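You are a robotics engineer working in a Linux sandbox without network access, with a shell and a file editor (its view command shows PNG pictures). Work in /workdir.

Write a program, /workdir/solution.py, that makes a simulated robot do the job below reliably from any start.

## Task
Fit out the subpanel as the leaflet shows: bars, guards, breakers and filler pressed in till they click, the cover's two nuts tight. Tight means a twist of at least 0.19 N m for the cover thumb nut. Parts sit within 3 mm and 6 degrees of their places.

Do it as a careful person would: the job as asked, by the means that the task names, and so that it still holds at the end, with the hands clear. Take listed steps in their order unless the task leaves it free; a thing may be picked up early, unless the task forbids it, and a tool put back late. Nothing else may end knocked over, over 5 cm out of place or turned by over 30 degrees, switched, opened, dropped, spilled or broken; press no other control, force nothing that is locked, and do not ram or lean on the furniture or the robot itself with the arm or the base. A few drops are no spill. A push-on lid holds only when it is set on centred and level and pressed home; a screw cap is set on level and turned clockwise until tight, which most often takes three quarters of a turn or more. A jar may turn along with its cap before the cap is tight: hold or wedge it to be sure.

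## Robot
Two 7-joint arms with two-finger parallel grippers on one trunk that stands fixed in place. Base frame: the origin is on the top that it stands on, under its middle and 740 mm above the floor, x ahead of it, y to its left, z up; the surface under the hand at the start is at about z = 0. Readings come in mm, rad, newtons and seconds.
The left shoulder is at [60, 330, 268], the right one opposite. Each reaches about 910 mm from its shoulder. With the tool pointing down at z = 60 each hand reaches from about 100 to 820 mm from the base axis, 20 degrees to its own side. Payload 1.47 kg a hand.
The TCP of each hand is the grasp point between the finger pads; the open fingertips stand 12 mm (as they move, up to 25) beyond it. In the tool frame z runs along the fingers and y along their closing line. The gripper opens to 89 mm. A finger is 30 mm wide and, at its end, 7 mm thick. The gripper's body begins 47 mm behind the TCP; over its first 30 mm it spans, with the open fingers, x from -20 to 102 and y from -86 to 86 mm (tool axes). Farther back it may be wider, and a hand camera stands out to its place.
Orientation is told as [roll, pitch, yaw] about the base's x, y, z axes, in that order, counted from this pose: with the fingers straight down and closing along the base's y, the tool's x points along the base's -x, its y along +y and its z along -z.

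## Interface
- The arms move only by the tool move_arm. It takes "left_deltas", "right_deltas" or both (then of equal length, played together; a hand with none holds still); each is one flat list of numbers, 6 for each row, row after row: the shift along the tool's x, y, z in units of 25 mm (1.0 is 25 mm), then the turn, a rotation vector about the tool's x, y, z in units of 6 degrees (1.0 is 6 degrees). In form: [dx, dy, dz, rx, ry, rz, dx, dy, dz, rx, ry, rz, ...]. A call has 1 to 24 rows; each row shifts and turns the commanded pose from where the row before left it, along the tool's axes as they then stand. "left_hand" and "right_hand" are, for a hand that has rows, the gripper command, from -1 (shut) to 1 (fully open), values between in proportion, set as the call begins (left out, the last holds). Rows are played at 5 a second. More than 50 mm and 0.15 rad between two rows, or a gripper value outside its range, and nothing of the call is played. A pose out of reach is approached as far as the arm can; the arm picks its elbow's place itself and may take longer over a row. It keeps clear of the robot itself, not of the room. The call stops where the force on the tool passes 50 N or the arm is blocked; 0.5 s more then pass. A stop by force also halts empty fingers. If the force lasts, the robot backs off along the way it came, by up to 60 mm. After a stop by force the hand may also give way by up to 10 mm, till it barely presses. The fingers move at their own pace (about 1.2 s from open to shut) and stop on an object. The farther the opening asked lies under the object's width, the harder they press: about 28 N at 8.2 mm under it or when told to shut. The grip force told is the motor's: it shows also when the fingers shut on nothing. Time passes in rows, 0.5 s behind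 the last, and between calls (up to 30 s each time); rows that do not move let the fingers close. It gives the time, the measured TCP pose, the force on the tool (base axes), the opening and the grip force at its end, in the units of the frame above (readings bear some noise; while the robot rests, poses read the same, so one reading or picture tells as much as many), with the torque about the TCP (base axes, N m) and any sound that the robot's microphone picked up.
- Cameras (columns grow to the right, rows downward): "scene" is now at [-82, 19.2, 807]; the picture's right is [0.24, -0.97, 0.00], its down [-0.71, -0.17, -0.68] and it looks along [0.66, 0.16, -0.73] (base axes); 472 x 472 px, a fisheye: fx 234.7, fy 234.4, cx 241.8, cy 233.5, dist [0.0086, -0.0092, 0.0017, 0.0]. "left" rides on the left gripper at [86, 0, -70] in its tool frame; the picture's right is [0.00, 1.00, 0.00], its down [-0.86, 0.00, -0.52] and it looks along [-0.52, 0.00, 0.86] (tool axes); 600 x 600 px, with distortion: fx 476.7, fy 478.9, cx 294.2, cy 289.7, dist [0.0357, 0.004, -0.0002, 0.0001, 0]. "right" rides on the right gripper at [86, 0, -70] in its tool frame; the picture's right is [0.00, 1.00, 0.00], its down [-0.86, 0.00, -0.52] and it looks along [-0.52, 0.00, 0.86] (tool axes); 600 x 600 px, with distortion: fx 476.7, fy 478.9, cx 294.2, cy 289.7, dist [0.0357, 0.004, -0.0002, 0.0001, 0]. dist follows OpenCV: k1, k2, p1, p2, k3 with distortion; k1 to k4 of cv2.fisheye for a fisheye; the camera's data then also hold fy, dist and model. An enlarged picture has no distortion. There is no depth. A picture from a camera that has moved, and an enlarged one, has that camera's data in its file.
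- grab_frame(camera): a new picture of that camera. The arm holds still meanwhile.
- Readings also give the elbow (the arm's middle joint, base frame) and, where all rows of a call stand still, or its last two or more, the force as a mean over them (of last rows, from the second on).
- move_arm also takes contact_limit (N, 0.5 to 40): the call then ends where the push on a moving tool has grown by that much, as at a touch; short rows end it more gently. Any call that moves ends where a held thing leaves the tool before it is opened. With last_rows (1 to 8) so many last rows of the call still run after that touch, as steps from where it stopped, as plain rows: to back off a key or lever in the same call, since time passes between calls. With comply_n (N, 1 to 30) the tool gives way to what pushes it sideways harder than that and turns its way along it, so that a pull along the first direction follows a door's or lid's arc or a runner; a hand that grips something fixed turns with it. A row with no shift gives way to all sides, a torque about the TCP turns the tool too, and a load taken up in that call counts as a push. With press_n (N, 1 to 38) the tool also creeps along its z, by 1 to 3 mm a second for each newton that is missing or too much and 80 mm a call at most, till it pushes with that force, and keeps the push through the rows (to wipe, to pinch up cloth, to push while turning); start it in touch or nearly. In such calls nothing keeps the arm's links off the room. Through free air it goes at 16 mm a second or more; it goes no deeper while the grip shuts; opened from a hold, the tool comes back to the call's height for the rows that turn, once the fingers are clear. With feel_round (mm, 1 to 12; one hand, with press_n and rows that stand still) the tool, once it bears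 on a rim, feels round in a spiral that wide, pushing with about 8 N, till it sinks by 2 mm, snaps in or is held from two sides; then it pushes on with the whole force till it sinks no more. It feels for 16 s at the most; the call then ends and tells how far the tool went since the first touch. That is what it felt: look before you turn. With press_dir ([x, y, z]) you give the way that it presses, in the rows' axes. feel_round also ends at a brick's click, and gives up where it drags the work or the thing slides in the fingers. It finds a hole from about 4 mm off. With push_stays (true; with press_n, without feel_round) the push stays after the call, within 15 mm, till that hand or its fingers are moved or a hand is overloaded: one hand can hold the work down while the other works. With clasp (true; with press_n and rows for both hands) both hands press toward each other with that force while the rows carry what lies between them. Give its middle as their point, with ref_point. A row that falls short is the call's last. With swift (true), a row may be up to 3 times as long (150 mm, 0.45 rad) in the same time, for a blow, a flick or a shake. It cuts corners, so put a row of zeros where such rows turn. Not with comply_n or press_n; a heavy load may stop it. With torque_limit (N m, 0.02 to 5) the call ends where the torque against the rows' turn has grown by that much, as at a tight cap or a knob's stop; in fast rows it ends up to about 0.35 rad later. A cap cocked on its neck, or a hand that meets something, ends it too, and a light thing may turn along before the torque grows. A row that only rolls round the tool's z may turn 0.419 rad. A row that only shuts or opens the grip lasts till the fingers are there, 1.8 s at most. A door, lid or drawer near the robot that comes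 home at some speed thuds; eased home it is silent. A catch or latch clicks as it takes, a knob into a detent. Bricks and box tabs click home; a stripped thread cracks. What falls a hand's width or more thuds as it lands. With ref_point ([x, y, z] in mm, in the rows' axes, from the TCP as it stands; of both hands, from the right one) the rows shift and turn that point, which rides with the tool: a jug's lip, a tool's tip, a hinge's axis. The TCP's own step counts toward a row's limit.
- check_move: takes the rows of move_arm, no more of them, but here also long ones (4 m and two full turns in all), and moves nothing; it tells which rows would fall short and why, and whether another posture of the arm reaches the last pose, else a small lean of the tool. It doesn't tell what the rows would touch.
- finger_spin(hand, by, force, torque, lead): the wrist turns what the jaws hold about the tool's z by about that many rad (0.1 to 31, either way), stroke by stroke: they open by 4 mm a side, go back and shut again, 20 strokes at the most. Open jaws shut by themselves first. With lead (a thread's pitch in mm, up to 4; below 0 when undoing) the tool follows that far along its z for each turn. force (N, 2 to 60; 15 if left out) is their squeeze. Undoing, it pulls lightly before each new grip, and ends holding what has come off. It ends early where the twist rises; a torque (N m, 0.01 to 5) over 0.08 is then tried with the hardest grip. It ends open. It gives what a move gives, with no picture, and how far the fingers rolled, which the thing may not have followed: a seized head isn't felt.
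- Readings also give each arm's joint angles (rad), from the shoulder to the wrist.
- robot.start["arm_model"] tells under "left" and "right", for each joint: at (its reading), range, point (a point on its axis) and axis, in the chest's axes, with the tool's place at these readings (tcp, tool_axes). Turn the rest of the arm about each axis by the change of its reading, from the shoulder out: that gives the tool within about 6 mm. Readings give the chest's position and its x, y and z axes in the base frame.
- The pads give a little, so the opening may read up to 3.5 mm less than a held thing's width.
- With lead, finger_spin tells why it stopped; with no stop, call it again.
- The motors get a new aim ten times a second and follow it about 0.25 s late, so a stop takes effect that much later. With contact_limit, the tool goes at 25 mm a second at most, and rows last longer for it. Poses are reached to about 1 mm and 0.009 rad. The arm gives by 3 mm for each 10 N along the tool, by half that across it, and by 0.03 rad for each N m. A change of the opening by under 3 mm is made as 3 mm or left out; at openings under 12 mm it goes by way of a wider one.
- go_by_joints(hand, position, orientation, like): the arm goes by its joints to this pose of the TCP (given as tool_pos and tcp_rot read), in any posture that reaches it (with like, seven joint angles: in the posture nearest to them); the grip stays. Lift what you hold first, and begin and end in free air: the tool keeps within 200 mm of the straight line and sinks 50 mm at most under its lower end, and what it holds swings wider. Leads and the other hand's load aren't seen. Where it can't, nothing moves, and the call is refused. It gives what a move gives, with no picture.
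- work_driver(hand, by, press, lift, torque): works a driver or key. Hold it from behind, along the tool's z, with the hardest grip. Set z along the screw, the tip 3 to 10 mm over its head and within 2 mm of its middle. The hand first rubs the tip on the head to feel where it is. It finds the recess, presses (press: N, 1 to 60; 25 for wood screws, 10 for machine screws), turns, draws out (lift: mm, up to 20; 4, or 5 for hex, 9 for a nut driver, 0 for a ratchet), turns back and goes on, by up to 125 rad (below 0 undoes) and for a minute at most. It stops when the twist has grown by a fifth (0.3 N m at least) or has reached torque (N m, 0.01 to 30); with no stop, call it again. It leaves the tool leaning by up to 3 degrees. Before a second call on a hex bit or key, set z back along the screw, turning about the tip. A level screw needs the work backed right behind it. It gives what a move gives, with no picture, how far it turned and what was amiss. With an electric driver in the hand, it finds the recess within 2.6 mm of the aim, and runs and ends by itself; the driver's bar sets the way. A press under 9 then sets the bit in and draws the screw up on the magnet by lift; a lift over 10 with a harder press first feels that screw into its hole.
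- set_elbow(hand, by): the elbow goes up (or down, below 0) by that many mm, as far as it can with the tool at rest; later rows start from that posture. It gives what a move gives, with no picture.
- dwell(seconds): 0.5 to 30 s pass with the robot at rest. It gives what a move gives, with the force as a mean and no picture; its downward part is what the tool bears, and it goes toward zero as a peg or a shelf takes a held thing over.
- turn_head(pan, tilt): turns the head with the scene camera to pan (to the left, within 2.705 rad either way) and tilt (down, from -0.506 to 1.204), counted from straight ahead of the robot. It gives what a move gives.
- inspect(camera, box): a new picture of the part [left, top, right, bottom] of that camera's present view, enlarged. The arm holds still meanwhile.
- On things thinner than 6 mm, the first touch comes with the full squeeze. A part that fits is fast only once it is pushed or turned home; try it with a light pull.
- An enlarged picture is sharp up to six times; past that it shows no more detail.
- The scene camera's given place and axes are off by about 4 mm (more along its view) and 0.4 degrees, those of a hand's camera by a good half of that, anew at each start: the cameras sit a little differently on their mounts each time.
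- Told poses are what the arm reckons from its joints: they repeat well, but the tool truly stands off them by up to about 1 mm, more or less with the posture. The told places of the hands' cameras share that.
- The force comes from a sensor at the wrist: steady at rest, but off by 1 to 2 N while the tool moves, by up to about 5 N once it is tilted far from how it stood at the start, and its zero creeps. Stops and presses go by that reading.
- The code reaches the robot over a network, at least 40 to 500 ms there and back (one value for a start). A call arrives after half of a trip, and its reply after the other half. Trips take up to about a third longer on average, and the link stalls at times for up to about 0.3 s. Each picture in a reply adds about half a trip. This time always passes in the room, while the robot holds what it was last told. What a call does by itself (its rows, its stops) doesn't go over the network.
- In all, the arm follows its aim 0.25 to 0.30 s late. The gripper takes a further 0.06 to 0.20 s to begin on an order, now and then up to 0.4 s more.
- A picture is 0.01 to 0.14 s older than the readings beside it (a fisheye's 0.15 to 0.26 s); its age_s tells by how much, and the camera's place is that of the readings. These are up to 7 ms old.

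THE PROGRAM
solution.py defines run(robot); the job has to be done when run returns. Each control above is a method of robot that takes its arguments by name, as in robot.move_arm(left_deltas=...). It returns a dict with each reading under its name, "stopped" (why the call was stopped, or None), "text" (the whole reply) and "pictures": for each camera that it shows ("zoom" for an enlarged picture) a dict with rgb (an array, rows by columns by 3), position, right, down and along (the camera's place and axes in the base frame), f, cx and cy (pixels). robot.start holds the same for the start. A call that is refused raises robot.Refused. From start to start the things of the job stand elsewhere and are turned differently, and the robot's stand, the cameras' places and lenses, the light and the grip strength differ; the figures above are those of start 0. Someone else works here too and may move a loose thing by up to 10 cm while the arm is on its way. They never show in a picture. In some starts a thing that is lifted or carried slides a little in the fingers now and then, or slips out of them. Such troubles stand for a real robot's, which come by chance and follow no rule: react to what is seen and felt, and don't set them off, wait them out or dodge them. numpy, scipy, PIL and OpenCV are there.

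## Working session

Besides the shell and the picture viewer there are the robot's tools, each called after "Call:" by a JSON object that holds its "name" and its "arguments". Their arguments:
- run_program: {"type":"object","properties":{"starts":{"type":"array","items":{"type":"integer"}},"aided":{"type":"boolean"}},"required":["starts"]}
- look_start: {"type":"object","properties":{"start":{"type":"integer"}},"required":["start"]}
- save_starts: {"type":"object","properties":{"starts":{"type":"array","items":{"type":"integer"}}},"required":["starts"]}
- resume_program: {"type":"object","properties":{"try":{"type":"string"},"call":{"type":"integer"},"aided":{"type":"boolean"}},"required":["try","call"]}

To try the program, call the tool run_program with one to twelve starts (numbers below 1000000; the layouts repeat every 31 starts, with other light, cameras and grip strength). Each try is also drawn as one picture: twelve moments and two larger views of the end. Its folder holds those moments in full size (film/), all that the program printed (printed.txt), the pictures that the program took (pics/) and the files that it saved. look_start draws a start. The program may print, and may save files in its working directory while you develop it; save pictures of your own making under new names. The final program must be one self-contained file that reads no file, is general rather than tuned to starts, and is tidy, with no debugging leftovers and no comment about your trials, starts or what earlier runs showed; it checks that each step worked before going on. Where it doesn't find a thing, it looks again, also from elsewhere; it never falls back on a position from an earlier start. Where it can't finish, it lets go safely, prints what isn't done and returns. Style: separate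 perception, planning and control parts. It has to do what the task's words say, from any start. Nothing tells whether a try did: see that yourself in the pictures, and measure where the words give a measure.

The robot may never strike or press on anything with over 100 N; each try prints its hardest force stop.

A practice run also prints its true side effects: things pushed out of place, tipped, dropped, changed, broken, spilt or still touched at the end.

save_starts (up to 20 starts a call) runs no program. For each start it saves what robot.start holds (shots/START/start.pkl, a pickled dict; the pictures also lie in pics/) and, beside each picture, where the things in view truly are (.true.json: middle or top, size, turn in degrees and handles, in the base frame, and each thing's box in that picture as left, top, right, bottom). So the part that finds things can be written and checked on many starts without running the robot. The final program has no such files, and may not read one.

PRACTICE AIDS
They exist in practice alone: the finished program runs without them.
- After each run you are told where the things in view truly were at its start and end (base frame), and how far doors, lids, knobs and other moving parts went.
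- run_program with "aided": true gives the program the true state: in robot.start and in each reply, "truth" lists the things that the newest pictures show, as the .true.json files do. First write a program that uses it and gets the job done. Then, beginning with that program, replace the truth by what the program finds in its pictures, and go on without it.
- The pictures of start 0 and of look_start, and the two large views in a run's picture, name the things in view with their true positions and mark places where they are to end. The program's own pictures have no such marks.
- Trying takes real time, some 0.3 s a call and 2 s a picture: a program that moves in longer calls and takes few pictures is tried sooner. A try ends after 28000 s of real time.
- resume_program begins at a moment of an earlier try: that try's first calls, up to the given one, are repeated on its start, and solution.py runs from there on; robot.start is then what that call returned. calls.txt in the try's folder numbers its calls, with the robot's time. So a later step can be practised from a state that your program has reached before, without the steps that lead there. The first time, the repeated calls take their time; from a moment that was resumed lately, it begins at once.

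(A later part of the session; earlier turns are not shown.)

Call:
{"name": "run_program", "arguments": {"starts": [45,46,47,48,49,50,51,56,63,66,71,72], "aided": true}}

```text
start 45: the program ran to its end; ended at 528 s after 243 calls; force stops 0; side effects: none; picture: runs/034_start45/film.png
truly, at the start (base frame, mm): subpanel cover middle [333.0, -169.0, 11.0], turned -30.0 degrees; neutral bar middle [203.0, 639.0, 7.0], turned -11.0 degrees; ground bar middle [542.0, 482.0, 7.0], turned 135.0 degrees; lug guard middle [382.0, 453.0, 10.0], turned 106.0 degrees; main breaker middle [460.0, 631.0, 25.0], turned 179.0 degrees; blue-handled breaker middle [432.0, 332.0, 12.0], turned -75.0 degrees; red-handled breaker middle [288.0, 504.0, 12.0], turned 125.0 degrees; red-handled breaker middle [221.0, 395.0, 12.0], turned -177.0 degrees; blue-handled breaker middle [362.0, 615.0, 12.0], turned -174.0 degrees; ground fault breaker middle [58.0, 611.0, 12.0], turned -64.0 degrees; filler plate middle [318.0, 407.0, 9.0], turned -68.0 degrees; cover thumb nut middle [68.0, 484.0, 7.0], turned 174.0 degrees; subpanel leaflet middle [634.0, 180.0, 133.0], turned -90.0 degrees
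truly, at the end (base frame, mm): subpanel cover middle [333.0, -169.0, 11.0], turned -30.0 degrees; neutral bar middle [346.0, 229.0, 37.0], turned -15.0 degrees; ground bar middle [309.0, 96.0, 28.0], turned 92.0 degrees; lug guard middle [307.0, 217.0, 31.0], turned -90.0 degrees; lug guard middle [382.0, 453.0, 10.0], turned 106.0 degrees; main breaker middle [460.0, 631.0, 25.0], turned 179.0 degrees; blue-handled breaker middle [432.0, 332.0, 12.0], turned -75.0 degrees; red-handled breaker middle [288.0, 504.0, 12.0], turned 125.0 degrees; red-handled breaker middle [221.0, 395.0, 12.0], turned -177.0 degrees; blue-handled breaker middle [362.0, 615.0, 12.0], turned -174.0 degrees; ground fault breaker middle [58.0, 611.0, 12.0], turned -64.0 degrees; filler plate middle [318.0, 407.0, 9.0], turned -68.0 degrees; cover thumb nut middle [68.0, 484.0, 7.0], turned 174.0 degrees; water manifold middle [277.0, -690.0, 42.0], turned -90.0 degrees
neutral bar: the part slipped out of the fingers
Not done: left guard
Not done: right guard
Not done: main breaker in bay 1
Not done: blue breaker in bay 3
Not done: blue breaker in bay 6
Not done: red breaker in bay 4
Not done: red breaker in bay 5
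Not done: ground fault breaker in bay 7
Not done: cover
Not done: far nut
Not done: near nut
Not done: filler
left 12 failed [] calls 243 clock 527.8 real 1899

start 46: the program ran to its end; ended at 440 s after 234 calls; force stops 0; side effects: none; picture: runs/034_start46/film.png
truly, at the start (base frame, mm): subpanel cover middle [286.0, 122.0, 11.0], turned 21.0 degrees; neutral bar middle [10.0, 507.0, 7.0], turned -142.0 degrees; lug guard middle [262.0, 708.0, 10.0], turned 84.0 degrees; lug guard middle [224.0, 816.0, 10.0], turned -131.0 degrees; main breaker middle [369.0, 694.0, 25.0], turned -106.0 degrees; blue-handled breaker middle [254.0, 607.0, 12.0], turned 120.0 degrees; red-handled breaker middle [491.0, 896.0, 12.0], turned 47.0 degrees; red-handled breaker middle [350.0, 842.0, 12.0], turned 5.0 degrees; blue-handled breaker middle [411.0, 543.0, 12.0], turned -179.0 degrees; ground fault breaker middle [2.0, 673.0, 12.0], turned -107.0 degrees; filler plate middle [90.0, 784.0, 9.0], turned 138.0 degrees; cover thumb nut middle [158.0, 702.0, 7.0], turned 9.0 degrees; cover thumb nut middle [327.0, 584.0, 7.0], turned -26.0 degrees; blue pex pipe middle [330.0, -110.0, 53.0], turned -90.0 degrees; red pex pipe middle [330.0, -160.0, 53.0], turned -90.0 degrees; white pex pipe middle [330.0, -210.0, 53.0], turned -90.0 degrees
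truly, at the end (base frame, mm): subpanel cover middle [286.0, 122.0, 11.0], turned 21.0 degrees; neutral bar middle [272.0, 446.0, 27.0], turned 88.0 degrees; ground bar middle [214.0, 375.0, 44.0], turned 90.0 degrees; lug guard middle [261.0, 369.0, 30.0], turned -90.0 degrees; lug guard middle [221.0, 456.0, 15.0], turned -125.0 degrees; main breaker middle [369.0, 694.0, 25.0], turned -106.0 degrees; blue-handled breaker middle [254.0, 607.0, 12.0], turned 120.0 degrees; red-handled breaker middle [491.0, 896.0, 12.0], turned 47.0 degrees; red-handled breaker middle [350.0, 842.0, 12.0], turned 5.0 degrees; blue-handled breaker middle [411.0, 543.0, 12.0], turned -179.0 degrees; ground fault breaker middle [2.0, 673.0, 12.0], turned -107.0 degrees; filler plate middle [90.0, 784.0, 9.0], turned 138.0 degrees; cover thumb nut middle [158.0, 702.0, 7.0], turned 9.0 degrees; cover thumb nut middle [327.0, 584.0, 7.0], turned -26.0 degrees
Not done: right guard
Not done: main breaker in bay 1
Not done: blue breaker in bay 3
Not done: blue breaker in bay 6
Not done: red breaker in bay 4
Not done: red breaker in bay 5
Not done: ground fault breaker in bay 7
Not done: cover
Not done: far nut
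Not done: near nut
Not done: filler
left 11 failed [] calls 234 clock 439.5 real 1677

start 47: the program ran to its end; ended at 1148 s after 512 calls; force stops 0; side effects: none; picture: runs/034_start47/film.png
truly, at the start (base frame, mm): subpanel cover middle [282.0, -274.0, 11.0], turned -165.0 degrees; neutral bar middle [310.0, 392.0, 7.0], turned 90.0 degrees; ground bar middle [147.0, 209.0, 7.0], turned 142.0 degrees; lug guard middle [136.0, 70.0, 10.0], turned 91.0 degrees; lug guard middle [521.0, 371.0, 10.0], turned 166.0 degrees; main breaker middle [398.0, 378.0, 25.0], turned 31.0 degrees; blue-handled breaker middle [438.0, 264.0, 12.0], turned 154.0 degrees; red-handled breaker middle [576.0, 493.0, 12.0], turned 75.0 degrees; red-handled breaker middle [292.0, 255.0, 12.0], turned 25.0 degrees; blue-handled breaker middle [367.0, 528.0, 12.0], turned 12.0 degrees; filler plate middle [267.0, 525.0, 9.0], turned -176.0 degrees; cover thumb nut middle [478.0, 150.0, 7.0], turned -173.0 degrees; cover thumb nut middle [365.0, 216.0, 7.0], turned -124.0 degrees; subpanel leaflet middle [618.0, 114.0, 133.0], turned -92.0 degrees
truly, at the end (base frame, mm): subpanel cover middle [282.0, -274.0, 11.0], turned -165.0 degrees; neutral bar middle [396.0, 120.0, 44.0], turned 90.0 degrees; ground bar middle [264.0, 25.0, 44.0], turned -90.0 degrees; lug guard middle [396.0, 30.0, 48.0], turned 90.0 degrees; lug guard middle [409.0, -49.0, 15.0], turned -84.0 degrees; main breaker middle [343.0, -24.0, 55.0], turned 0.0 degrees; blue-handled breaker middle [340.0, 104.0, 41.0], turned 180.0 degrees; red-handled breaker middle [576.0, 493.0, 12.0], turned 75.0 degrees; red-handled breaker middle [292.0, 255.0, 12.0], turned 25.0 degrees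; blue-handled breaker middle [367.0, 528.0, 12.0], turned 12.0 degrees; filler plate middle [267.0, 525.0, 9.0], turned -176.0 degrees; cover thumb nut middle [478.0, 150.0, 7.0], turned -173.0 degrees; cover thumb nut middle [365.0, 216.0, 7.0], turned -124.0 degrees; water manifold middle [277.0, -790.0, 42.0], turned -90.0 degrees
ground bar: the part has moved
ground bar: the robot refused a move: it found no way there; nothing moved
Not done: blue breaker in bay 3
Not done: blue breaker in bay 6
Not done: red breaker in bay 4
Not done: red breaker in bay 5
Not done: ground fault breaker in bay 7
Not done: cover
Not done: far nut
Not done: near nut
Not done: filler
left 9 failed [] calls 512 clock 1147.5 real 3850

start 48: the program ran to its end; ended at 1220 s after 621 calls; force stops 0; side effects: none; picture: runs/034_start48/film.png
truly, at the start (base frame, mm): subpanel cover middle [311.0, -474.0, 11.0], turned -14.0 degrees; neutral bar middle [456.0, 164.0, 7.0], turned -107.0 degrees; ground bar middle [341.0, 202.0, 7.0], turned -168.0 degrees; lug guard middle [624.0, 197.0, 10.0], turned 5.0 degrees; lug guard middle [187.0, 221.0, 10.0], turned -113.0 degrees; main breaker middle [478.0, 42.0, 25.0], turned -168.0 degrees; blue-handled breaker middle [137.0, -110.0, 12.0], turned 143.0 degrees; red-handled breaker middle [248.0, 383.0, 12.0], turned 90.0 degrees; red-handled breaker middle [456.0, 346.0, 12.0], turned 84.0 degrees; blue-handled breaker middle [313.0, 98.0, 12.0], turned 80.0 degrees; ground fault breaker middle [49.0, 194.0, 12.0], turned -92.0 degrees; filler plate middle [213.0, 154.0, 9.0], turned -32.0 degrees; cover thumb nut middle [471.0, -245.0, 7.0], turned -154.0 degrees; subpanel leaflet middle [634.0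, -120.0, 133.0], turned -90.0 degrees; blue pex pipe middle [380.0, -660.0, 53.0], turned -90.0 degrees; pipe block middle [350.0, -710.0, 13.0], turned -90.0 degrees
truly, at the end (base frame, mm): subpanel cover middle [311.0, -474.0, 11.0], turned -14.0 degrees; neutral bar middle [396.0, -80.0, 44.0], turned -90.0 degrees; ground bar middle [264.0, -175.0, 44.0], turned -90.0 degrees; lug guard middle [396.0, -215.0, 48.0], turned 0.0 degrees; lug guard middle [396.0, -170.0, 48.0], turned 90.0 degrees; main breaker middle [308.0, -75.0, 63.0], turned -92.0 degrees; blue-handled breaker middle [308.0, -135.0, 75.0], turned -122.0 degrees; red-handled breaker middle [248.0, 383.0, 12.0], turned 90.0 degrees; red-handled breaker middle [456.0, 346.0, 12.0], turned 84.0 degrees; blue-handled breaker middle [335.0, -144.0, 40.0], turned 180.0 degrees; ground fault breaker middle [49.0, 194.0, 12.0], turned -92.0 degrees; filler plate middle [213.0, 154.0, 9.0], turned -32.0 degrees; cover thumb nut middle [471.0, -245.0, 7.0], turned -154.0 degrees; cover thumb nut middle [231.0, 54.0, 7.0], turned -125.0 degrees; air fill valve middle [238.0, -750.0, 21.0], turned -90.0 degrees; valve dust cap middle [238.0, -680.0, 8.0], turned -90.0 degrees
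main breaker in bay 1: the part slipped out of the fingers
main breaker in bay 1: the part isn't in sight
main breaker in bay 1: the part isn't in sight
FAILED main breaker in bay 1 Setback('giving up on the main breaker in bay 1')
blue breaker in bay 3: the part slipped out of the fingers
Not done: blue breaker in bay 6
Not done: red breaker in bay 4
Not done: red breaker in bay 5
Not done: ground fault breaker in bay 7
Not done: cover
Not done: far nut
Not done: near nut
Not done: filler
left 8 failed [] calls 621 clock 1219.7 real 4109

start 49: the program ran to its end; ended at 1033 s after 486 calls; force stops 0; side effects: none; picture: runs/034_start49/film.png
truly, at the start (base frame, mm): subpanel cover middle [298.0, -392.0, 11.0], turned -173.0 degrees; neutral bar middle [412.0, 183.0, 7.0], turned 120.0 degrees; ground bar middle [547.0, 245.0, 7.0], turned -135.0 degrees; lug guard middle [404.0, 304.0, 10.0], turned 24.0 degrees; lug guard middle [473.0, 69.0, 10.0], turned 66.0 degrees; main breaker middle [185.0, 268.0, 25.0], turned -164.0 degrees; blue-handled breaker middle [138.0, -30.0, 12.0], turned -41.0 degrees; red-handled breaker middle [299.0, 174.0, 12.0], turned -54.0 degrees; red-handled breaker middle [220.0, -12.0, 37.0], turned -179.0 degrees; blue-handled breaker middle [333.0, 401.0, 12.0], turned 128.0 degrees; ground fault breaker middle [471.0, -7.0, 12.0], turned 107.0 degrees; filler plate middle [218.0, 455.0, 9.0], turned 98.0 degrees; cover thumb nut middle [534.0, 338.0, 7.0], turned -72.0 degrees; subpanel leaflet middle [628.0, -25.0, 133.0], turned -89.0 degrees
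truly, at the end (base frame, mm): subpanel cover middle [298.0, -392.0, 11.0], turned -173.0 degrees; neutral bar middle [396.0, 20.0, 44.0], turned 90.0 degrees; ground bar middle [264.0, -75.0, 44.0], turned -90.0 degrees; lug guard middle [396.0, -115.0, 48.0], turned 0.0 degrees; lug guard middle [396.0, -70.0, 48.0], turned 90.0 degrees; main breaker middle [330.0, 36.0, 55.0], turned -90.0 degrees; blue-handled breaker middle [380.0, -23.0, 61.0], turned -171.0 degrees; red-handled breaker middle [299.0, 174.0, 12.0], turned -54.0 degrees; red-handled breaker middle [317.0, -31.0, 69.0], turned -110.0 degrees; blue-handled breaker middle [334.0, -95.0, 42.0], turned 0.0 degrees; ground fault breaker middle [471.0, -7.0, 12.0], turned 107.0 degrees; cover thumb nut middle [153.0, 106.0, 7.0], turned 176.0 degrees; cover thumb nut middle [534.0, 338.0, 7.0], turned -72.0 degrees; water manifold middle [277.0, -890.0, 42.0], turned -90.0 degrees; air fill valve middle [238.0, -650.0, 21.0], turned -90.0 degrees
Not done: red breaker in bay 4
Not done: red breaker in bay 5
Not done: ground fault breaker in bay 7
Not done: cover
Not done: far nut
Not done: near nut
Not done: filler
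left 7 failed [] calls 486 clock 1032.9 real 3584

start 50: the program ran to its end; ended at 1243 s after 747 calls; force stops 0; side effects: none; picture: runs/034_start50/film.png
truly, at the start (base frame, mm): subpanel cover middle [294.0, -475.0, 11.0], turned 86.0 degrees; neutral bar middle [413.0, 351.0, 7.0], turned -163.0 degrees; ground bar middle [361.0, 69.0, 7.0], turned -85.0 degrees; lug guard middle [211.0, 299.0, 10.0], turned 33.0 degrees; lug guard middle [201.0, -142.0, 10.0], turned 159.0 degrees; main breaker middle [366.0, 257.0, 25.0], turned -35.0 degrees; blue-handled breaker middle [191.0, 99.0, 12.0], turned -157.0 degrees; red-handled breaker middle [435.0, 142.0, 12.0], turned 20.0 degrees; red-handled breaker middle [435.0, 38.0, 12.0], turned -102.0 degrees; blue-handled breaker middle [545.0, 173.0, 12.0], turned -163.0 degrees; ground fault breaker middle [121.0, 208.0, 12.0], turned -133.0 degrees; filler plate middle [278.0, 317.0, 9.0], turned -9.0 degrees; cover thumb nut middle [289.0, 105.0, 7.0], turned -114.0 degrees; cover thumb nut middle [545.0, 282.0, 7.0], turned 64.0 degrees; subpanel leaflet middle [618.0, -96.0, 133.0], turned -89.0 degrees
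truly, at the end (base frame, mm): subpanel cover middle [294.0, -475.0, 11.0], turned 86.0 degrees; neutral bar middle [396.0, -80.0, 44.0], turned 90.0 degrees; ground bar middle [264.0, -175.0, 44.0], turned -90.0 degrees; lug guard middle [396.0, -215.0, 48.0], turned -180.0 degrees; main breaker middle [330.0, -64.0, 55.0], turned -90.0 degrees; blue-handled breaker middle [330.0, -102.0, 55.0], turned -90.0 degrees; red-handled breaker middle [299.0, -142.0, 65.0], turned -111.0 degrees; red-handled breaker middle [401.0, -197.0, 74.0], turned 0.0 degrees; blue-handled breaker middle [330.0, -178.0, 55.0], turned -90.0 degrees; ground fault breaker middle [369.0, -107.0, 80.0], turned -5.0 degrees; filler plate middle [278.0, 317.0, 9.0], turned -9.0 degrees; cover thumb nut middle [289.0, 105.0, 7.0], turned -114.0 degrees; cover thumb nut middle [545.0, 282.0, 7.0], turned 64.0 degrees; air fill valve middle [238.0, -750.0, 21.0], turned -90.0 degrees; valve dust cap middle [238.0, -680.0, 8.0], turned -90.0 degrees; pipe stopper middle [320.0, -760.0, 26.0], turned -90.0 degrees
blue breaker in bay 6: the part slipped out of the fingers
red breaker in bay 4: the part slipped out of the fingers
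Not done: ground fault breaker in bay 7
Not done: cover
Not done: far nut
Not done: near nut
Not done: filler
left 5 failed [] calls 747 clock 1243.0 real 4393

start 51: the program ran to its end; ended at 1140 s after 644 calls; force stops 0; side effects: none; picture: runs/034_start51/film.png
truly, at the start (base frame, mm): subpanel cover middle [322.0, -62.0, 11.0], turned -28.0 degrees; neutral bar middle [338.0, 540.0, 7.0], turned -65.0 degrees; ground bar middle [188.0, 336.0, 7.0], turned 91.0 degrees; lug guard middle [492.0, 371.0, 10.0], turned 119.0 degrees; lug guard middle [401.0, 557.0, 10.0], turned -112.0 degrees; main breaker middle [474.0, 483.0, 25.0], turned -59.0 degrees; blue-handled breaker middle [316.0, 751.0, 12.0], turned 49.0 degrees; red-handled breaker middle [217.0, 481.0, 12.0], turned -60.0 degrees; red-handled breaker middle [343.0, 448.0, 37.0], turned -76.0 degrees; blue-handled breaker middle [29.0, 656.0, 12.0], turned 37.0 degrees; ground fault breaker middle [415.0, 752.0, 12.0], turned -128.0 degrees; filler plate middle [515.0, 624.0, 9.0], turned 81.0 degrees; cover thumb nut middle [224.0, 578.0, 7.0], turned -110.0 degrees; cover thumb nut middle [469.0, 279.0, 7.0], turned -143.0 degrees; blue pex pipe middle [380.0, -260.0, 53.0], turned -90.0 degrees
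truly, at the end (base frame, mm): subpanel cover middle [322.0, -62.0, 11.0], turned -28.0 degrees; neutral bar middle [396.0, 320.0, 45.0], turned -90.0 degrees; ground bar middle [264.0, 225.0, 44.0], turned -90.0 degrees; lug guard middle [396.0, 230.0, 48.0], turned 180.0 degrees; lug guard middle [396.0, 185.0, 48.0], turned -180.0 degrees; main breaker middle [330.0, 336.0, 55.0], turned -90.0 degrees; blue-handled breaker middle [330.0, 298.0, 55.0], turned -90.0 degrees; red-handled breaker middle [330.0, 247.0, 55.0], turned -91.0 degrees; red-handled breaker middle [330.0, 273.0, 55.0], turned -90.0 degrees; blue-handled breaker middle [330.0, 222.0, 55.0], turned -90.0 degrees; ground fault breaker middle [316.0, 155.0, 58.0], turned -86.0 degrees; filler plate middle [515.0, 624.0, 9.0], turned 81.0 degrees; cover thumb nut middle [224.0, 578.0, 7.0], turned -110.0 degrees; cover thumb nut middle [469.0, 279.0, 7.0], turned -143.0 degrees
neutral bar: a move fell short by 11 mm
neutral bar: there is no way to take the part
neutral bar: there is no way to take the part
neutral bar: there is no way to take the part
neutral bar: there is no way to take the part
neutral bar: there is no way to take the part
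neutral bar: there is no way to take the part
neutral bar: there is no way to take the part
neutral bar: there is no way to take the part
neutral bar: there is no way to take the part
FAILED neutral bar Setback('giving up on the neutral bar')
Not done: ground fault breaker in bay 7
Not done: cover
Not done: far nut
Not done: near nut
Not done: filler
left 5 failed ['neutral bar'] calls 644 clock 1140.0 real 4170

start 56: the program ran to its end; ended at 1082 s after 670 calls; force stops 0; side effects: none; picture: runs/034_start56/film.png
truly, at the start (base frame, mm): subpanel cover middle [244.0, 54.0, 11.0], turned 170.0 degrees; neutral bar middle [303.0, 619.0, 7.0], turned 91.0 degrees; ground bar middle [599.0, 750.0, 7.0], turned 57.0 degrees; lug guard middle [524.0, 642.0, 10.0], turned -44.0 degrees; lug guard middle [415.0, 736.0, 10.0], turned 178.0 degrees; main breaker middle [469.0, 541.0, 25.0], turned -172.0 degrees; blue-handled breaker middle [51.0, 644.0, 12.0], turned -12.0 degrees; red-handled breaker middle [324.0, 780.0, 12.0], turned 49.0 degrees; red-handled breaker middle [467.0, 309.0, 12.0], turned -159.0 degrees; blue-handled breaker middle [226.0, 622.0, 12.0], turned 55.0 degrees; ground fault breaker middle [384.0, 653.0, 12.0], turned 68.0 degrees; filler plate middle [150.0, 824.0, 9.0], turned 112.0 degrees; cover thumb nut middle [168.0, 473.0, 7.0], turned -145.0 degrees; cover thumb nut middle [201.0, 521.0, 7.0], turned -129.0 degrees; blue pex pipe middle [380.0, -160.0, 53.0], turned -90.0 degrees; red pex pipe middle [380.0, -210.0, 53.0], turned -90.0 degrees
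truly, at the end (base frame, mm): subpanel cover middle [326.0, 362.0, 93.0], turned -98.0 degrees; neutral bar middle [396.0, 420.0, 44.0], turned -90.0 degrees; ground bar middle [264.0, 325.0, 44.0], turned -90.0 degrees; lug guard middle [396.0, 330.0, 48.0], turned -180.0 degrees; lug guard middle [396.0, 285.0, 48.0], turned 90.0 degrees; main breaker middle [330.0, 436.0, 55.0], turned -90.0 degrees; blue-handled breaker middle [330.0, 322.0, 55.0], turned -90.0 degrees; red-handled breaker middle [330.0, 347.0, 55.0], turned -90.0 degrees; red-handled breaker middle [330.0, 373.0, 55.0], turned -90.0 degrees; blue-handled breaker middle [330.0, 398.0, 55.0], turned -90.0 degrees; ground fault breaker middle [330.0, 296.0, 55.0], turned -90.0 degrees; filler plate middle [150.0, 824.0, 9.0], turned 112.0 degrees; cover thumb nut middle [168.0, 473.0, 7.0], turned -145.0 degrees; cover thumb nut middle [201.0, 521.0, 7.0], turned -129.0 degrees
ground bar: the part has moved
Not done: cover
Not done: far nut
Not done: near nut
Not done: filler
left 4 failed [] calls 670 clock 1082.1 real 3855

start 63: the program ran to its end; ended at 1741 s after 882 calls; force stops 0; side effects: none; picture: runs/034_start63/film.png
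truly, at the start (base frame, mm): subpanel cover middle [265.0, 33.0, 11.0], turned 22.0 degrees; neutral bar middle [158.0, 791.0, 7.0], turned 147.0 degrees; ground bar middle [40.0, 609.0, 7.0], turned -124.0 degrees; lug guard middle [466.0, 642.0, 10.0], turned -134.0 degrees; lug guard middle [433.0, 546.0, 10.0], turned -27.0 degrees; main breaker middle [462.0, 376.0, 25.0], turned 172.0 degrees; blue-handled breaker middle [512.0, 749.0, 12.0], turned 13.0 degrees; red-handled breaker middle [373.0, 742.0, 12.0], turned -64.0 degrees; red-handled breaker middle [416.0, 858.0, 12.0], turned 61.0 degrees; blue-handled breaker middle [271.0, 758.0, 12.0], turned 97.0 degrees; ground fault breaker middle [360.0, 523.0, 37.0], turned 67.0 degrees; cover thumb nut middle [335.0, 616.0, 7.0], turned 174.0 degrees; blue pex pipe middle [380.0, -160.0, 53.0], turned -90.0 degrees; red pex pipe middle [380.0, -210.0, 53.0], turned -90.0 degrees; pipe block middle [350.0, -210.0, 13.0], turned -90.0 degrees; white pex pipe middle [380.0, -260.0, 53.0], turned -90.0 degrees
truly, at the end (base frame, mm): subpanel cover middle [330.0, 360.0, 77.0], turned -90.0 degrees; neutral bar middle [396.0, 420.0, 44.0], turned -90.0 degrees; ground bar middle [264.0, 325.0, 44.0], turned -90.0 degrees; lug guard middle [396.0, 285.0, 48.0], turned 180.0 degrees; lug guard middle [396.0, 330.0, 48.0], turned -90.0 degrees; main breaker middle [330.0, 436.0, 55.0], turned -90.0 degrees; blue-handled breaker middle [330.0, 322.0, 55.0], turned -90.0 degrees; red-handled breaker middle [330.0, 373.0, 55.0], turned -90.0 degrees; red-handled breaker middle [330.0, 347.0, 55.0], turned -91.0 degrees; blue-handled breaker middle [330.0, 398.0, 55.0], turned -90.0 degrees; ground fault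 breaker middle [330.0, 297.0, 55.0], turned -90.0 degrees; cover thumb nut middle [260.0, 476.0, 77.0], turned 76.0 degrees
far nut: the robot refused a move: it found no way there; nothing moved
near nut: the part doesn't go home
near nut: the part slipped out of the fingers
TIME UP
Not done: near nut
Not done: filler
left 2 failed [] calls 883 clock 1740.6 real 6244

start 66: the program ran to its end; ended at 1506 s after 794 calls; force stops 0; side effects: manifold leaflet was pushed out of place; picture: runs/034_start66/film.png
truly, at the start (base frame, mm): subpanel cover middle [281.0, 89.0, 11.0], turned 79.0 degrees; neutral bar middle [46.0, 450.0, 7.0], turned 62.0 degrees; ground bar middle [248.0, 604.0, 7.0], turned 0.0 degrees; lug guard middle [451.0, 507.0, 10.0], turned 112.0 degrees; lug guard middle [168.0, 551.0, 10.0], turned 154.0 degrees; main breaker middle [378.0, 652.0, 25.0], turned -156.0 degrees; blue-handled breaker middle [192.0, 849.0, 12.0], turned 19.0 degrees; red-handled breaker middle [294.0, 803.0, 37.0], turned 150.0 degrees; red-handled breaker middle [36.0, 684.0, 12.0], turned -126.0 degrees; blue-handled breaker middle [520.0, 715.0, 12.0], turned 157.0 degrees; ground fault breaker middle [400.0, 843.0, 12.0], turned -45.0 degrees; filler plate middle [421.0, 745.0, 9.0], turned -120.0 degrees; cover thumb nut middle [20.0, 812.0, 7.0], turned -103.0 degrees; cover thumb nut middle [317.0, 720.0, 7.0], turned 90.0 degrees; blue pex pipe middle [330.0, -110.0, 53.0], turned -90.0 degrees; red pex pipe middle [330.0, -160.0, 53.0], turned -90.0 degrees
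truly, at the end (base frame, mm): subpanel cover middle [280.0, 411.0, 77.0], turned -90.0 degrees; neutral bar middle [346.0, 470.0, 44.0], turned 90.0 degrees; ground bar middle [553.0, 158.0, 36.0], turned 180.0 degrees; lug guard middle [346.0, 335.0, 48.0], turned -90.0 degrees; lug guard middle [346.0, 380.0, 48.0], turned -180.0 degrees; main breaker middle [280.0, 486.0, 55.0], turned -90.0 degrees; blue-handled breaker middle [280.0, 372.0, 55.0], turned -90.0 degrees; red-handled breaker middle [280.0, 423.0, 55.0], turned -90.0 degrees; red-handled breaker middle [280.0, 397.0, 55.0], turned -90.0 degrees; blue-handled breaker middle [280.0, 448.0, 55.0], turned -90.0 degrees; ground fault breaker middle [280.0, 346.0, 55.0], turned -90.0 degrees; filler plate middle [251.0, 366.0, 88.0], turned -58.0 degrees; cover thumb nut middle [86.0, 554.0, 11.0], turned -47.0 degrees; cover thumb nut middle [336.0, 294.0, 77.0], turned -2.0 degrees
ground bar: the box can't be seen from enough sides
ground bar: the box can't be seen from enough sides
ground bar: the box can't be seen from enough sides
ground bar: the box can't be seen from enough sides
ground bar: the box can't be seen from enough sides
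ground bar: the box can't be seen from enough sides
ground bar: the box can't be seen from enough sides
ground bar: the box can't be seen from enough sides
ground bar: the box can't be seen from enough sides
ground bar: the box can't be seen from enough sides
FAILED ground bar Setback('giving up on the ground bar')
main breaker in bay 1: the part has moved
near nut: the part slipped out of the fingers
Not done: filler
left 1 failed [] calls 794 clock 1505.7 real 5267

start 71: the program ran to its end; ended at 1468 s after 745 calls; force stops 0; side effects: none; picture: runs/034_start71/film.png
truly, at the start (base frame, mm): subpanel cover middle [220.0, 88.0, 11.0], turned 162.0 degrees; neutral bar middle [293.0, 671.0, 7.0], turned -87.0 degrees; ground bar middle [486.0, 366.0, 7.0], turned 173.0 degrees; lug guard middle [424.0, 706.0, 10.0], turned 74.0 degrees; lug guard middle [198.0, 684.0, 10.0], turned -169.0 degrees; main breaker middle [494.0, 639.0, 25.0], turned 114.0 degrees; blue-handled breaker middle [265.0, 556.0, 12.0], turned -82.0 degrees; red-handled breaker middle [395.0, 785.0, 12.0], turned -155.0 degrees; red-handled breaker middle [440.0, 534.0, 12.0], turned 158.0 degrees; blue-handled breaker middle [152.0, 818.0, 12.0], turned -18.0 degrees; ground fault breaker middle [573.0, 746.0, 12.0], turned 92.0 degrees; filler plate middle [124.0, 552.0, 9.0], turned 171.0 degrees; cover thumb nut middle [40.0, 511.0, 7.0], turned 140.0 degrees; blue pex pipe middle [380.0, -160.0, 53.0], turned -90.0 degrees; red pex pipe middle [380.0, -210.0, 53.0], turned -90.0 degrees; pipe stopper middle [320.0, -160.0, 26.0], turned -90.0 degrees
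truly, at the end (base frame, mm): subpanel cover middle [330.0, 360.0, 77.0], turned -90.0 degrees; neutral bar middle [396.0, 420.0, 44.0], turned 90.0 degrees; lug guard middle [396.0, 285.0, 48.0], turned 0.0 degrees; lug guard middle [396.0, 330.0, 48.0], turned 90.0 degrees; main breaker middle [330.0, 436.0, 55.0], turned -90.0 degrees; blue-handled breaker middle [330.0, 398.0, 55.0], turned -90.0 degrees; red-handled breaker middle [330.0, 347.0, 55.0], turned -89.0 degrees; red-handled breaker middle [330.0, 373.0, 55.0], turned -90.0 degrees; blue-handled breaker middle [330.0, 322.0, 55.0], turned -90.0 degrees; ground fault breaker middle [330.0, 296.0, 55.0], turned -90.0 degrees; filler plate middle [355.0, 259.0, 79.0], turned 175.0 degrees; cover thumb nut middle [260.0, 476.0, 77.0], turned -43.0 degrees; cover thumb nut middle [386.0, 244.0, 77.0], turned -101.0 degrees
far nut: the robot refused a move: it found no way there; nothing moved
near nut: the part has moved
Not done: filler
left 1 failed [] calls 745 clock 1468.4 real 5215

start 72: the program ran to its end; ended at 1783 s after 1002 calls; force stops 2, the hardest at 55 N; side effects: none; picture: runs/034_start72/film.png
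truly, at the start (base frame, mm): subpanel cover middle [461.0, 6.0, 11.0], turned -7.0 degrees; neutral bar middle [130.0, 599.0, 7.0], turned -55.0 degrees; ground bar middle [164.0, 345.0, 7.0], turned 12.0 degrees; lug guard middle [407.0, 547.0, 10.0], turned 163.0 degrees; lug guard middle [510.0, 847.0, 10.0], turned 30.0 degrees; main breaker middle [461.0, 626.0, 25.0], turned 39.0 degrees; blue-handled breaker middle [343.0, 742.0, 12.0], turned 116.0 degrees; red-handled breaker middle [449.0, 737.0, 12.0], turned -87.0 degrees; red-handled breaker middle [95.0, 483.0, 12.0], turned -33.0 degrees; blue-handled breaker middle [427.0, 840.0, 12.0], turned -160.0 degrees; ground fault breaker middle [501.0, 453.0, 12.0], turned 25.0 degrees; filler plate middle [336.0, 608.0, 9.0], turned -170.0 degrees; cover thumb nut middle [279.0, 535.0, 7.0], turned -42.0 degrees; cover thumb nut middle [321.0, 870.0, 7.0], turned 119.0 degrees; blue pex pipe middle [380.0, -160.0, 53.0], turned -90.0 degrees; pipe stopper middle [320.0, -160.0, 26.0], turned -90.0 degrees
truly, at the end (base frame, mm): subpanel cover middle [330.0, 361.0, 77.0], turned -90.0 degrees; neutral bar middle [396.0, 420.0, 44.0], turned 90.0 degrees; lug guard middle [396.0, 330.0, 48.0], turned 90.0 degrees; lug guard middle [396.0, 285.0, 48.0], turned 0.0 degrees; main breaker middle [330.0, 436.0, 55.0], turned -90.0 degrees; blue-handled breaker middle [330.0, 398.0, 55.0], turned -90.0 degrees; red-handled breaker middle [330.0, 347.0, 55.0], turned -90.0 degrees; red-handled breaker middle [330.0, 373.0, 55.0], turned -90.0 degrees; blue-handled breaker middle [330.0, 322.0, 55.0], turned -90.0 degrees; ground fault breaker middle [330.0, 297.0, 55.0], turned -90.0 degrees; filler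 plate middle [334.0, 253.0, 80.0], turned 0.0 degrees; cover thumb nut middle [372.0, 318.0, 77.0], turned -125.0 degrees; cover thumb nut middle [254.0, 444.0, 77.0], turned -149.0 degrees
ground bar: the part has moved
ground bar: the part doesn't go home
ground bar: something is in the way
ground bar: the part doesn't go home
ground bar: something is in the way
ground bar: the part doesn't go home
ground bar: a move fell short by 10 mm
ground bar: the part slipped out of the fingers
ground bar: the part isn't in sight
FAILED ground bar Setback('giving up on the ground bar')
blue breaker in bay 3: the part slipped out of the fingers
TIME UP
Not done: filler
left 1 failed [] calls 1003 clock 1783.0 real 6230
```

```bash
cd /workdir; cat dev/lg.sh; ls runs/034_start51 | head -30; grep -n "STEP\|MOVE\|PRINT\|MISS\|TOUCH\|REFUSED\|FAILED" runs/034_start51/log.txt | head -70 | cut -c1-260
```

```text
#!/bin/bash
sed 's/stopped in row \([0-9]*\) (left hand): the force on the tool changed.*/TOUCH/; s/move_arm l //; s/  */ /g; s/left_hand/h/; s/contact_limit/cl/; s/array//g; s/ M \[[^]]*\]//; s/hardest press of base, trunk or arm so far/press/; s/(left hand)//; s/; the command.*//' runs/$1/log.txt
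E.npy
calls.txt
end.pkl
film
film.png
k0032_id.pkl
k0033_id.pkl
k0034_id.pkl
k0035_id.pkl
k0036_id.pkl
k0037_id.pkl
k0040_id.pkl
k0041_id.pkl
k0042_id.pkl
k0043_id.pkl
k0044_id.pkl
k0045_id.pkl
k0046_id.pkl
k0047_id.pkl
k0050_id.pkl
k0053_id.pkl
k0054_id.pkl
k0055_id.pkl
k0056_id.pkl
k0057_id.pkl
k0072_hand.pkl
k0084_pre.pkl
k0093_hand.pkl
k0104_pre.pkl
k0115_hand.pkl
23:[57 124s 521] STEP ground bar
24:[59 124s 560] MOVE ground bar left from [188.55 335.79   6.5 ] r1 rest 1 lean -23>-23 w 72/86 to [448.68  64.22   6.5 ]
32:[74 164s 640]  TOUCH True [ 1.44 -0.51  4.4 ] False
34:[76 167s 648] STEP ground bar
35:[78 167s 685] MOVE ground bar left from [456.   60.    6.5] r1 rest 2 lean -7>83 w 16/30 to [482.02  33.98  36.  ]
46:[95 207s 790]  TOUCH True [-0.34 -0.73  3.93] False
48:[97 209s 798] STEP ground bar
49:[99 209s 807] MOVE ground bar left from [488.  28.  36.] r2 rest 0 lean -30>60 w 13/27 to [568. -20.   0.]
60:[117 246s 924]  TOUCH True [ 0.49 -0.39  4.48] False
62:[119 249s 932] STEP ground bar
64:[137 289s 1050] MOVE ground bar right from [568.   -20.     8.45] r0 final lean 0>0 w 13/27 to [265.12 225.36  37.  ]
75:[156 328s 1169]  TOUCH True [ 0.11 -0.05  2.64] False
80:[163 336s 1205]  TOUCH False [-0.3  -0.02  1.67] False
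83:[167 341s 1226] STEP neutral bar
84:[173 353s 1278] MOVE neutral bar left from [338.25 540.16   6.5 ] r1 rest 2 lean -7>83 w 16/30 to [584.    20.45  50.  ]
95:[191 390s 1470]  TOUCH True [-0.29 -0.01  3.68] False
97:[193 392s 1482] STEP neutral bar
98:[200 406s 1538] MOVE neutral bar right from [584.  12.  50.] r2 final lean 90>0 w 13/27 to [397.27 320.14  37.  ]
109:[223 449s 1698]  TOUCH True [-0.03 -0.86  3.27] False
113:[229 456s 1723]   MISS [ -0.89 -11.18  -0.4 ] F [ 0.  -0.6 -0.5] clock: 456.3 | left_tool_pos: [61.3, 829.8, 379.7] | left_tcp_rot: [0.0, -0.005, -1.571] | left_ft_force: [-0.2, 0.5, 0.4] | left_torque: [-0.07, -0.04, -0.01] | left_width: 29.9 | left_grip_
114:[229 456s 1723] PRINT neutral bar: a move fell short by 11 mm
115:[229 456s 1723] STEP neutral bar
116:[229 456s 1723] PRINT neutral bar: there is no way to take the part
119:[237 476s 1796] STEP neutral bar
120:[237 476s 1797] PRINT neutral bar: there is no way to take the part
122:[239 480s 1815] STEP neutral bar
123:[239 480s 1816] PRINT neutral bar: there is no way to take the part
128:[267 558s 2102] STEP neutral bar
129:[267 558s 2102] PRINT neutral bar: there is no way to take the part
131:[269 564s 2122] STEP neutral bar
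132:[269 564s 2122] PRINT neutral bar: there is no way to take the part
134:[271 568s 2137] STEP neutral bar
135:[271 568s 2137] PRINT neutral bar: there is no way to take the part
137:[273 572s 2150] STEP neutral bar
138:[273 572s 2151] PRINT neutral bar: there is no way to take the part
140:[275 576s 2164] STEP neutral bar
141:[275 576s 2165] PRINT neutral bar: there is no way to take the part
143:[277 580s 2179] STEP neutral bar
144:[277 580s 2179] PRINT neutral bar: there is no way to take the part
145:[277 580s 2179] PRINT FAILED neutral bar Setback('giving up on the neutral bar')
154:[277 580s 2179] STEP left guard
155:[279 580s 2186] MOVE guard left from [494.4 371.    9.5] r0 final lean 0>0 w 22/36 to [397.13 230.14  39.  ]
165:[296 609s 2285]  TOUCH True [-0.04 -0.03 15.48] False
170:[301 615s 2315]  TOUCH True [-0.51  0.2  14.36] False
175:[306 620s 2342]  TOUCH True [-0.31  0.19 15.84] False
180:[313 629s 2382]  TOUCH True [0.33 0.15 4.04] False
185:[320 638s 2413]  TOUCH True [0.14 0.13 3.24] False
188:[324 643s 2430] STEP right guard
189:[326 643s 2432] MOVE guard left from [402.79 557.07   9.5 ] r0 final lean 0>0 w 22/36 to [397.05 185.14  39.  ]
199:[342 668s 2529]  TOUCH True [ 0.13  0.01 14.93] False
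204:[349 675s 2569]  TOUCH True [ 0.46 -0.14 16.24] False
209:[356 683s 2611]  TOUCH True [-0.87  0.96 15.64] False
214:[363 691s 2659]  TOUCH True [0.25 0.18 4.47] False
217:[367 696s 2684] STEP main breaker in bay 1
218:[369 696s 2695] MOVE main breaker left from [475.32 483.02  25.  ] r1 rest 0 lean -23>67 w 72/86 to [632. 588.   0.]
229:[386 727s 2813]  TOUCH True [ 0.77 -0.9   4.21] True
231:[388 730s 2822] STEP main breaker in bay 1
232:[390 730s 2826] MOVE main breaker left from [632.  588.   36.5] r0 final lean 0>0 w 42/56 to [331.3  336.45  19.  ]
243:[408 764s 2938]  TOUCH True [-0.33  0.38  4.81] False
247:[413 770s 2956] STEP blue breaker in bay 3
248:[415 770s 2964] MOVE blue breaker left from [317.15 752.18  12.  ] r1 rest 0 lean -23>67 w 72/86 to [296. 716.   0.]
255:[425 787s 3007]   REFUSED go_by_joints it found no way there; nothing moved {'position': array([311.75, 706.91, 122.24]), 'like': array([-0.53,  0.54,  0.  ,  1.92, -0.93,  1.56,  2.56])} [array([-0.94,  0.45,  0.  ,  1.73, -0.19,  1.32, -0.41])]
260:[432 800s 3056]  TOUCH True [0.12 0.11 4.84] True
262:[434 802s 3063] STEP blue breaker in bay 3
263:[436 802s 3068] MOVE blue breaker left from [296.  716.   36.5] r0 final lean 0>0 w 42/56 to [331.24 298.35  19.  ]
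275:[455 836s 3175]  TOUCH True [-0.26  0.17  4.83] False
279:[460 844s 3199] STEP blue breaker in bay 6
280:[462 844s 3206] MOVE blue breaker left from [ 30.3  656.76  12.  ] r1 rest 0 lean -23>67 w 72/86 to [616. 572.   0.]
291:[479 874s 3304]  TOUCH True [0.36 0.15 4.7 ] True
293:[481 877s 3311] STEP blue breaker in bay 6
```

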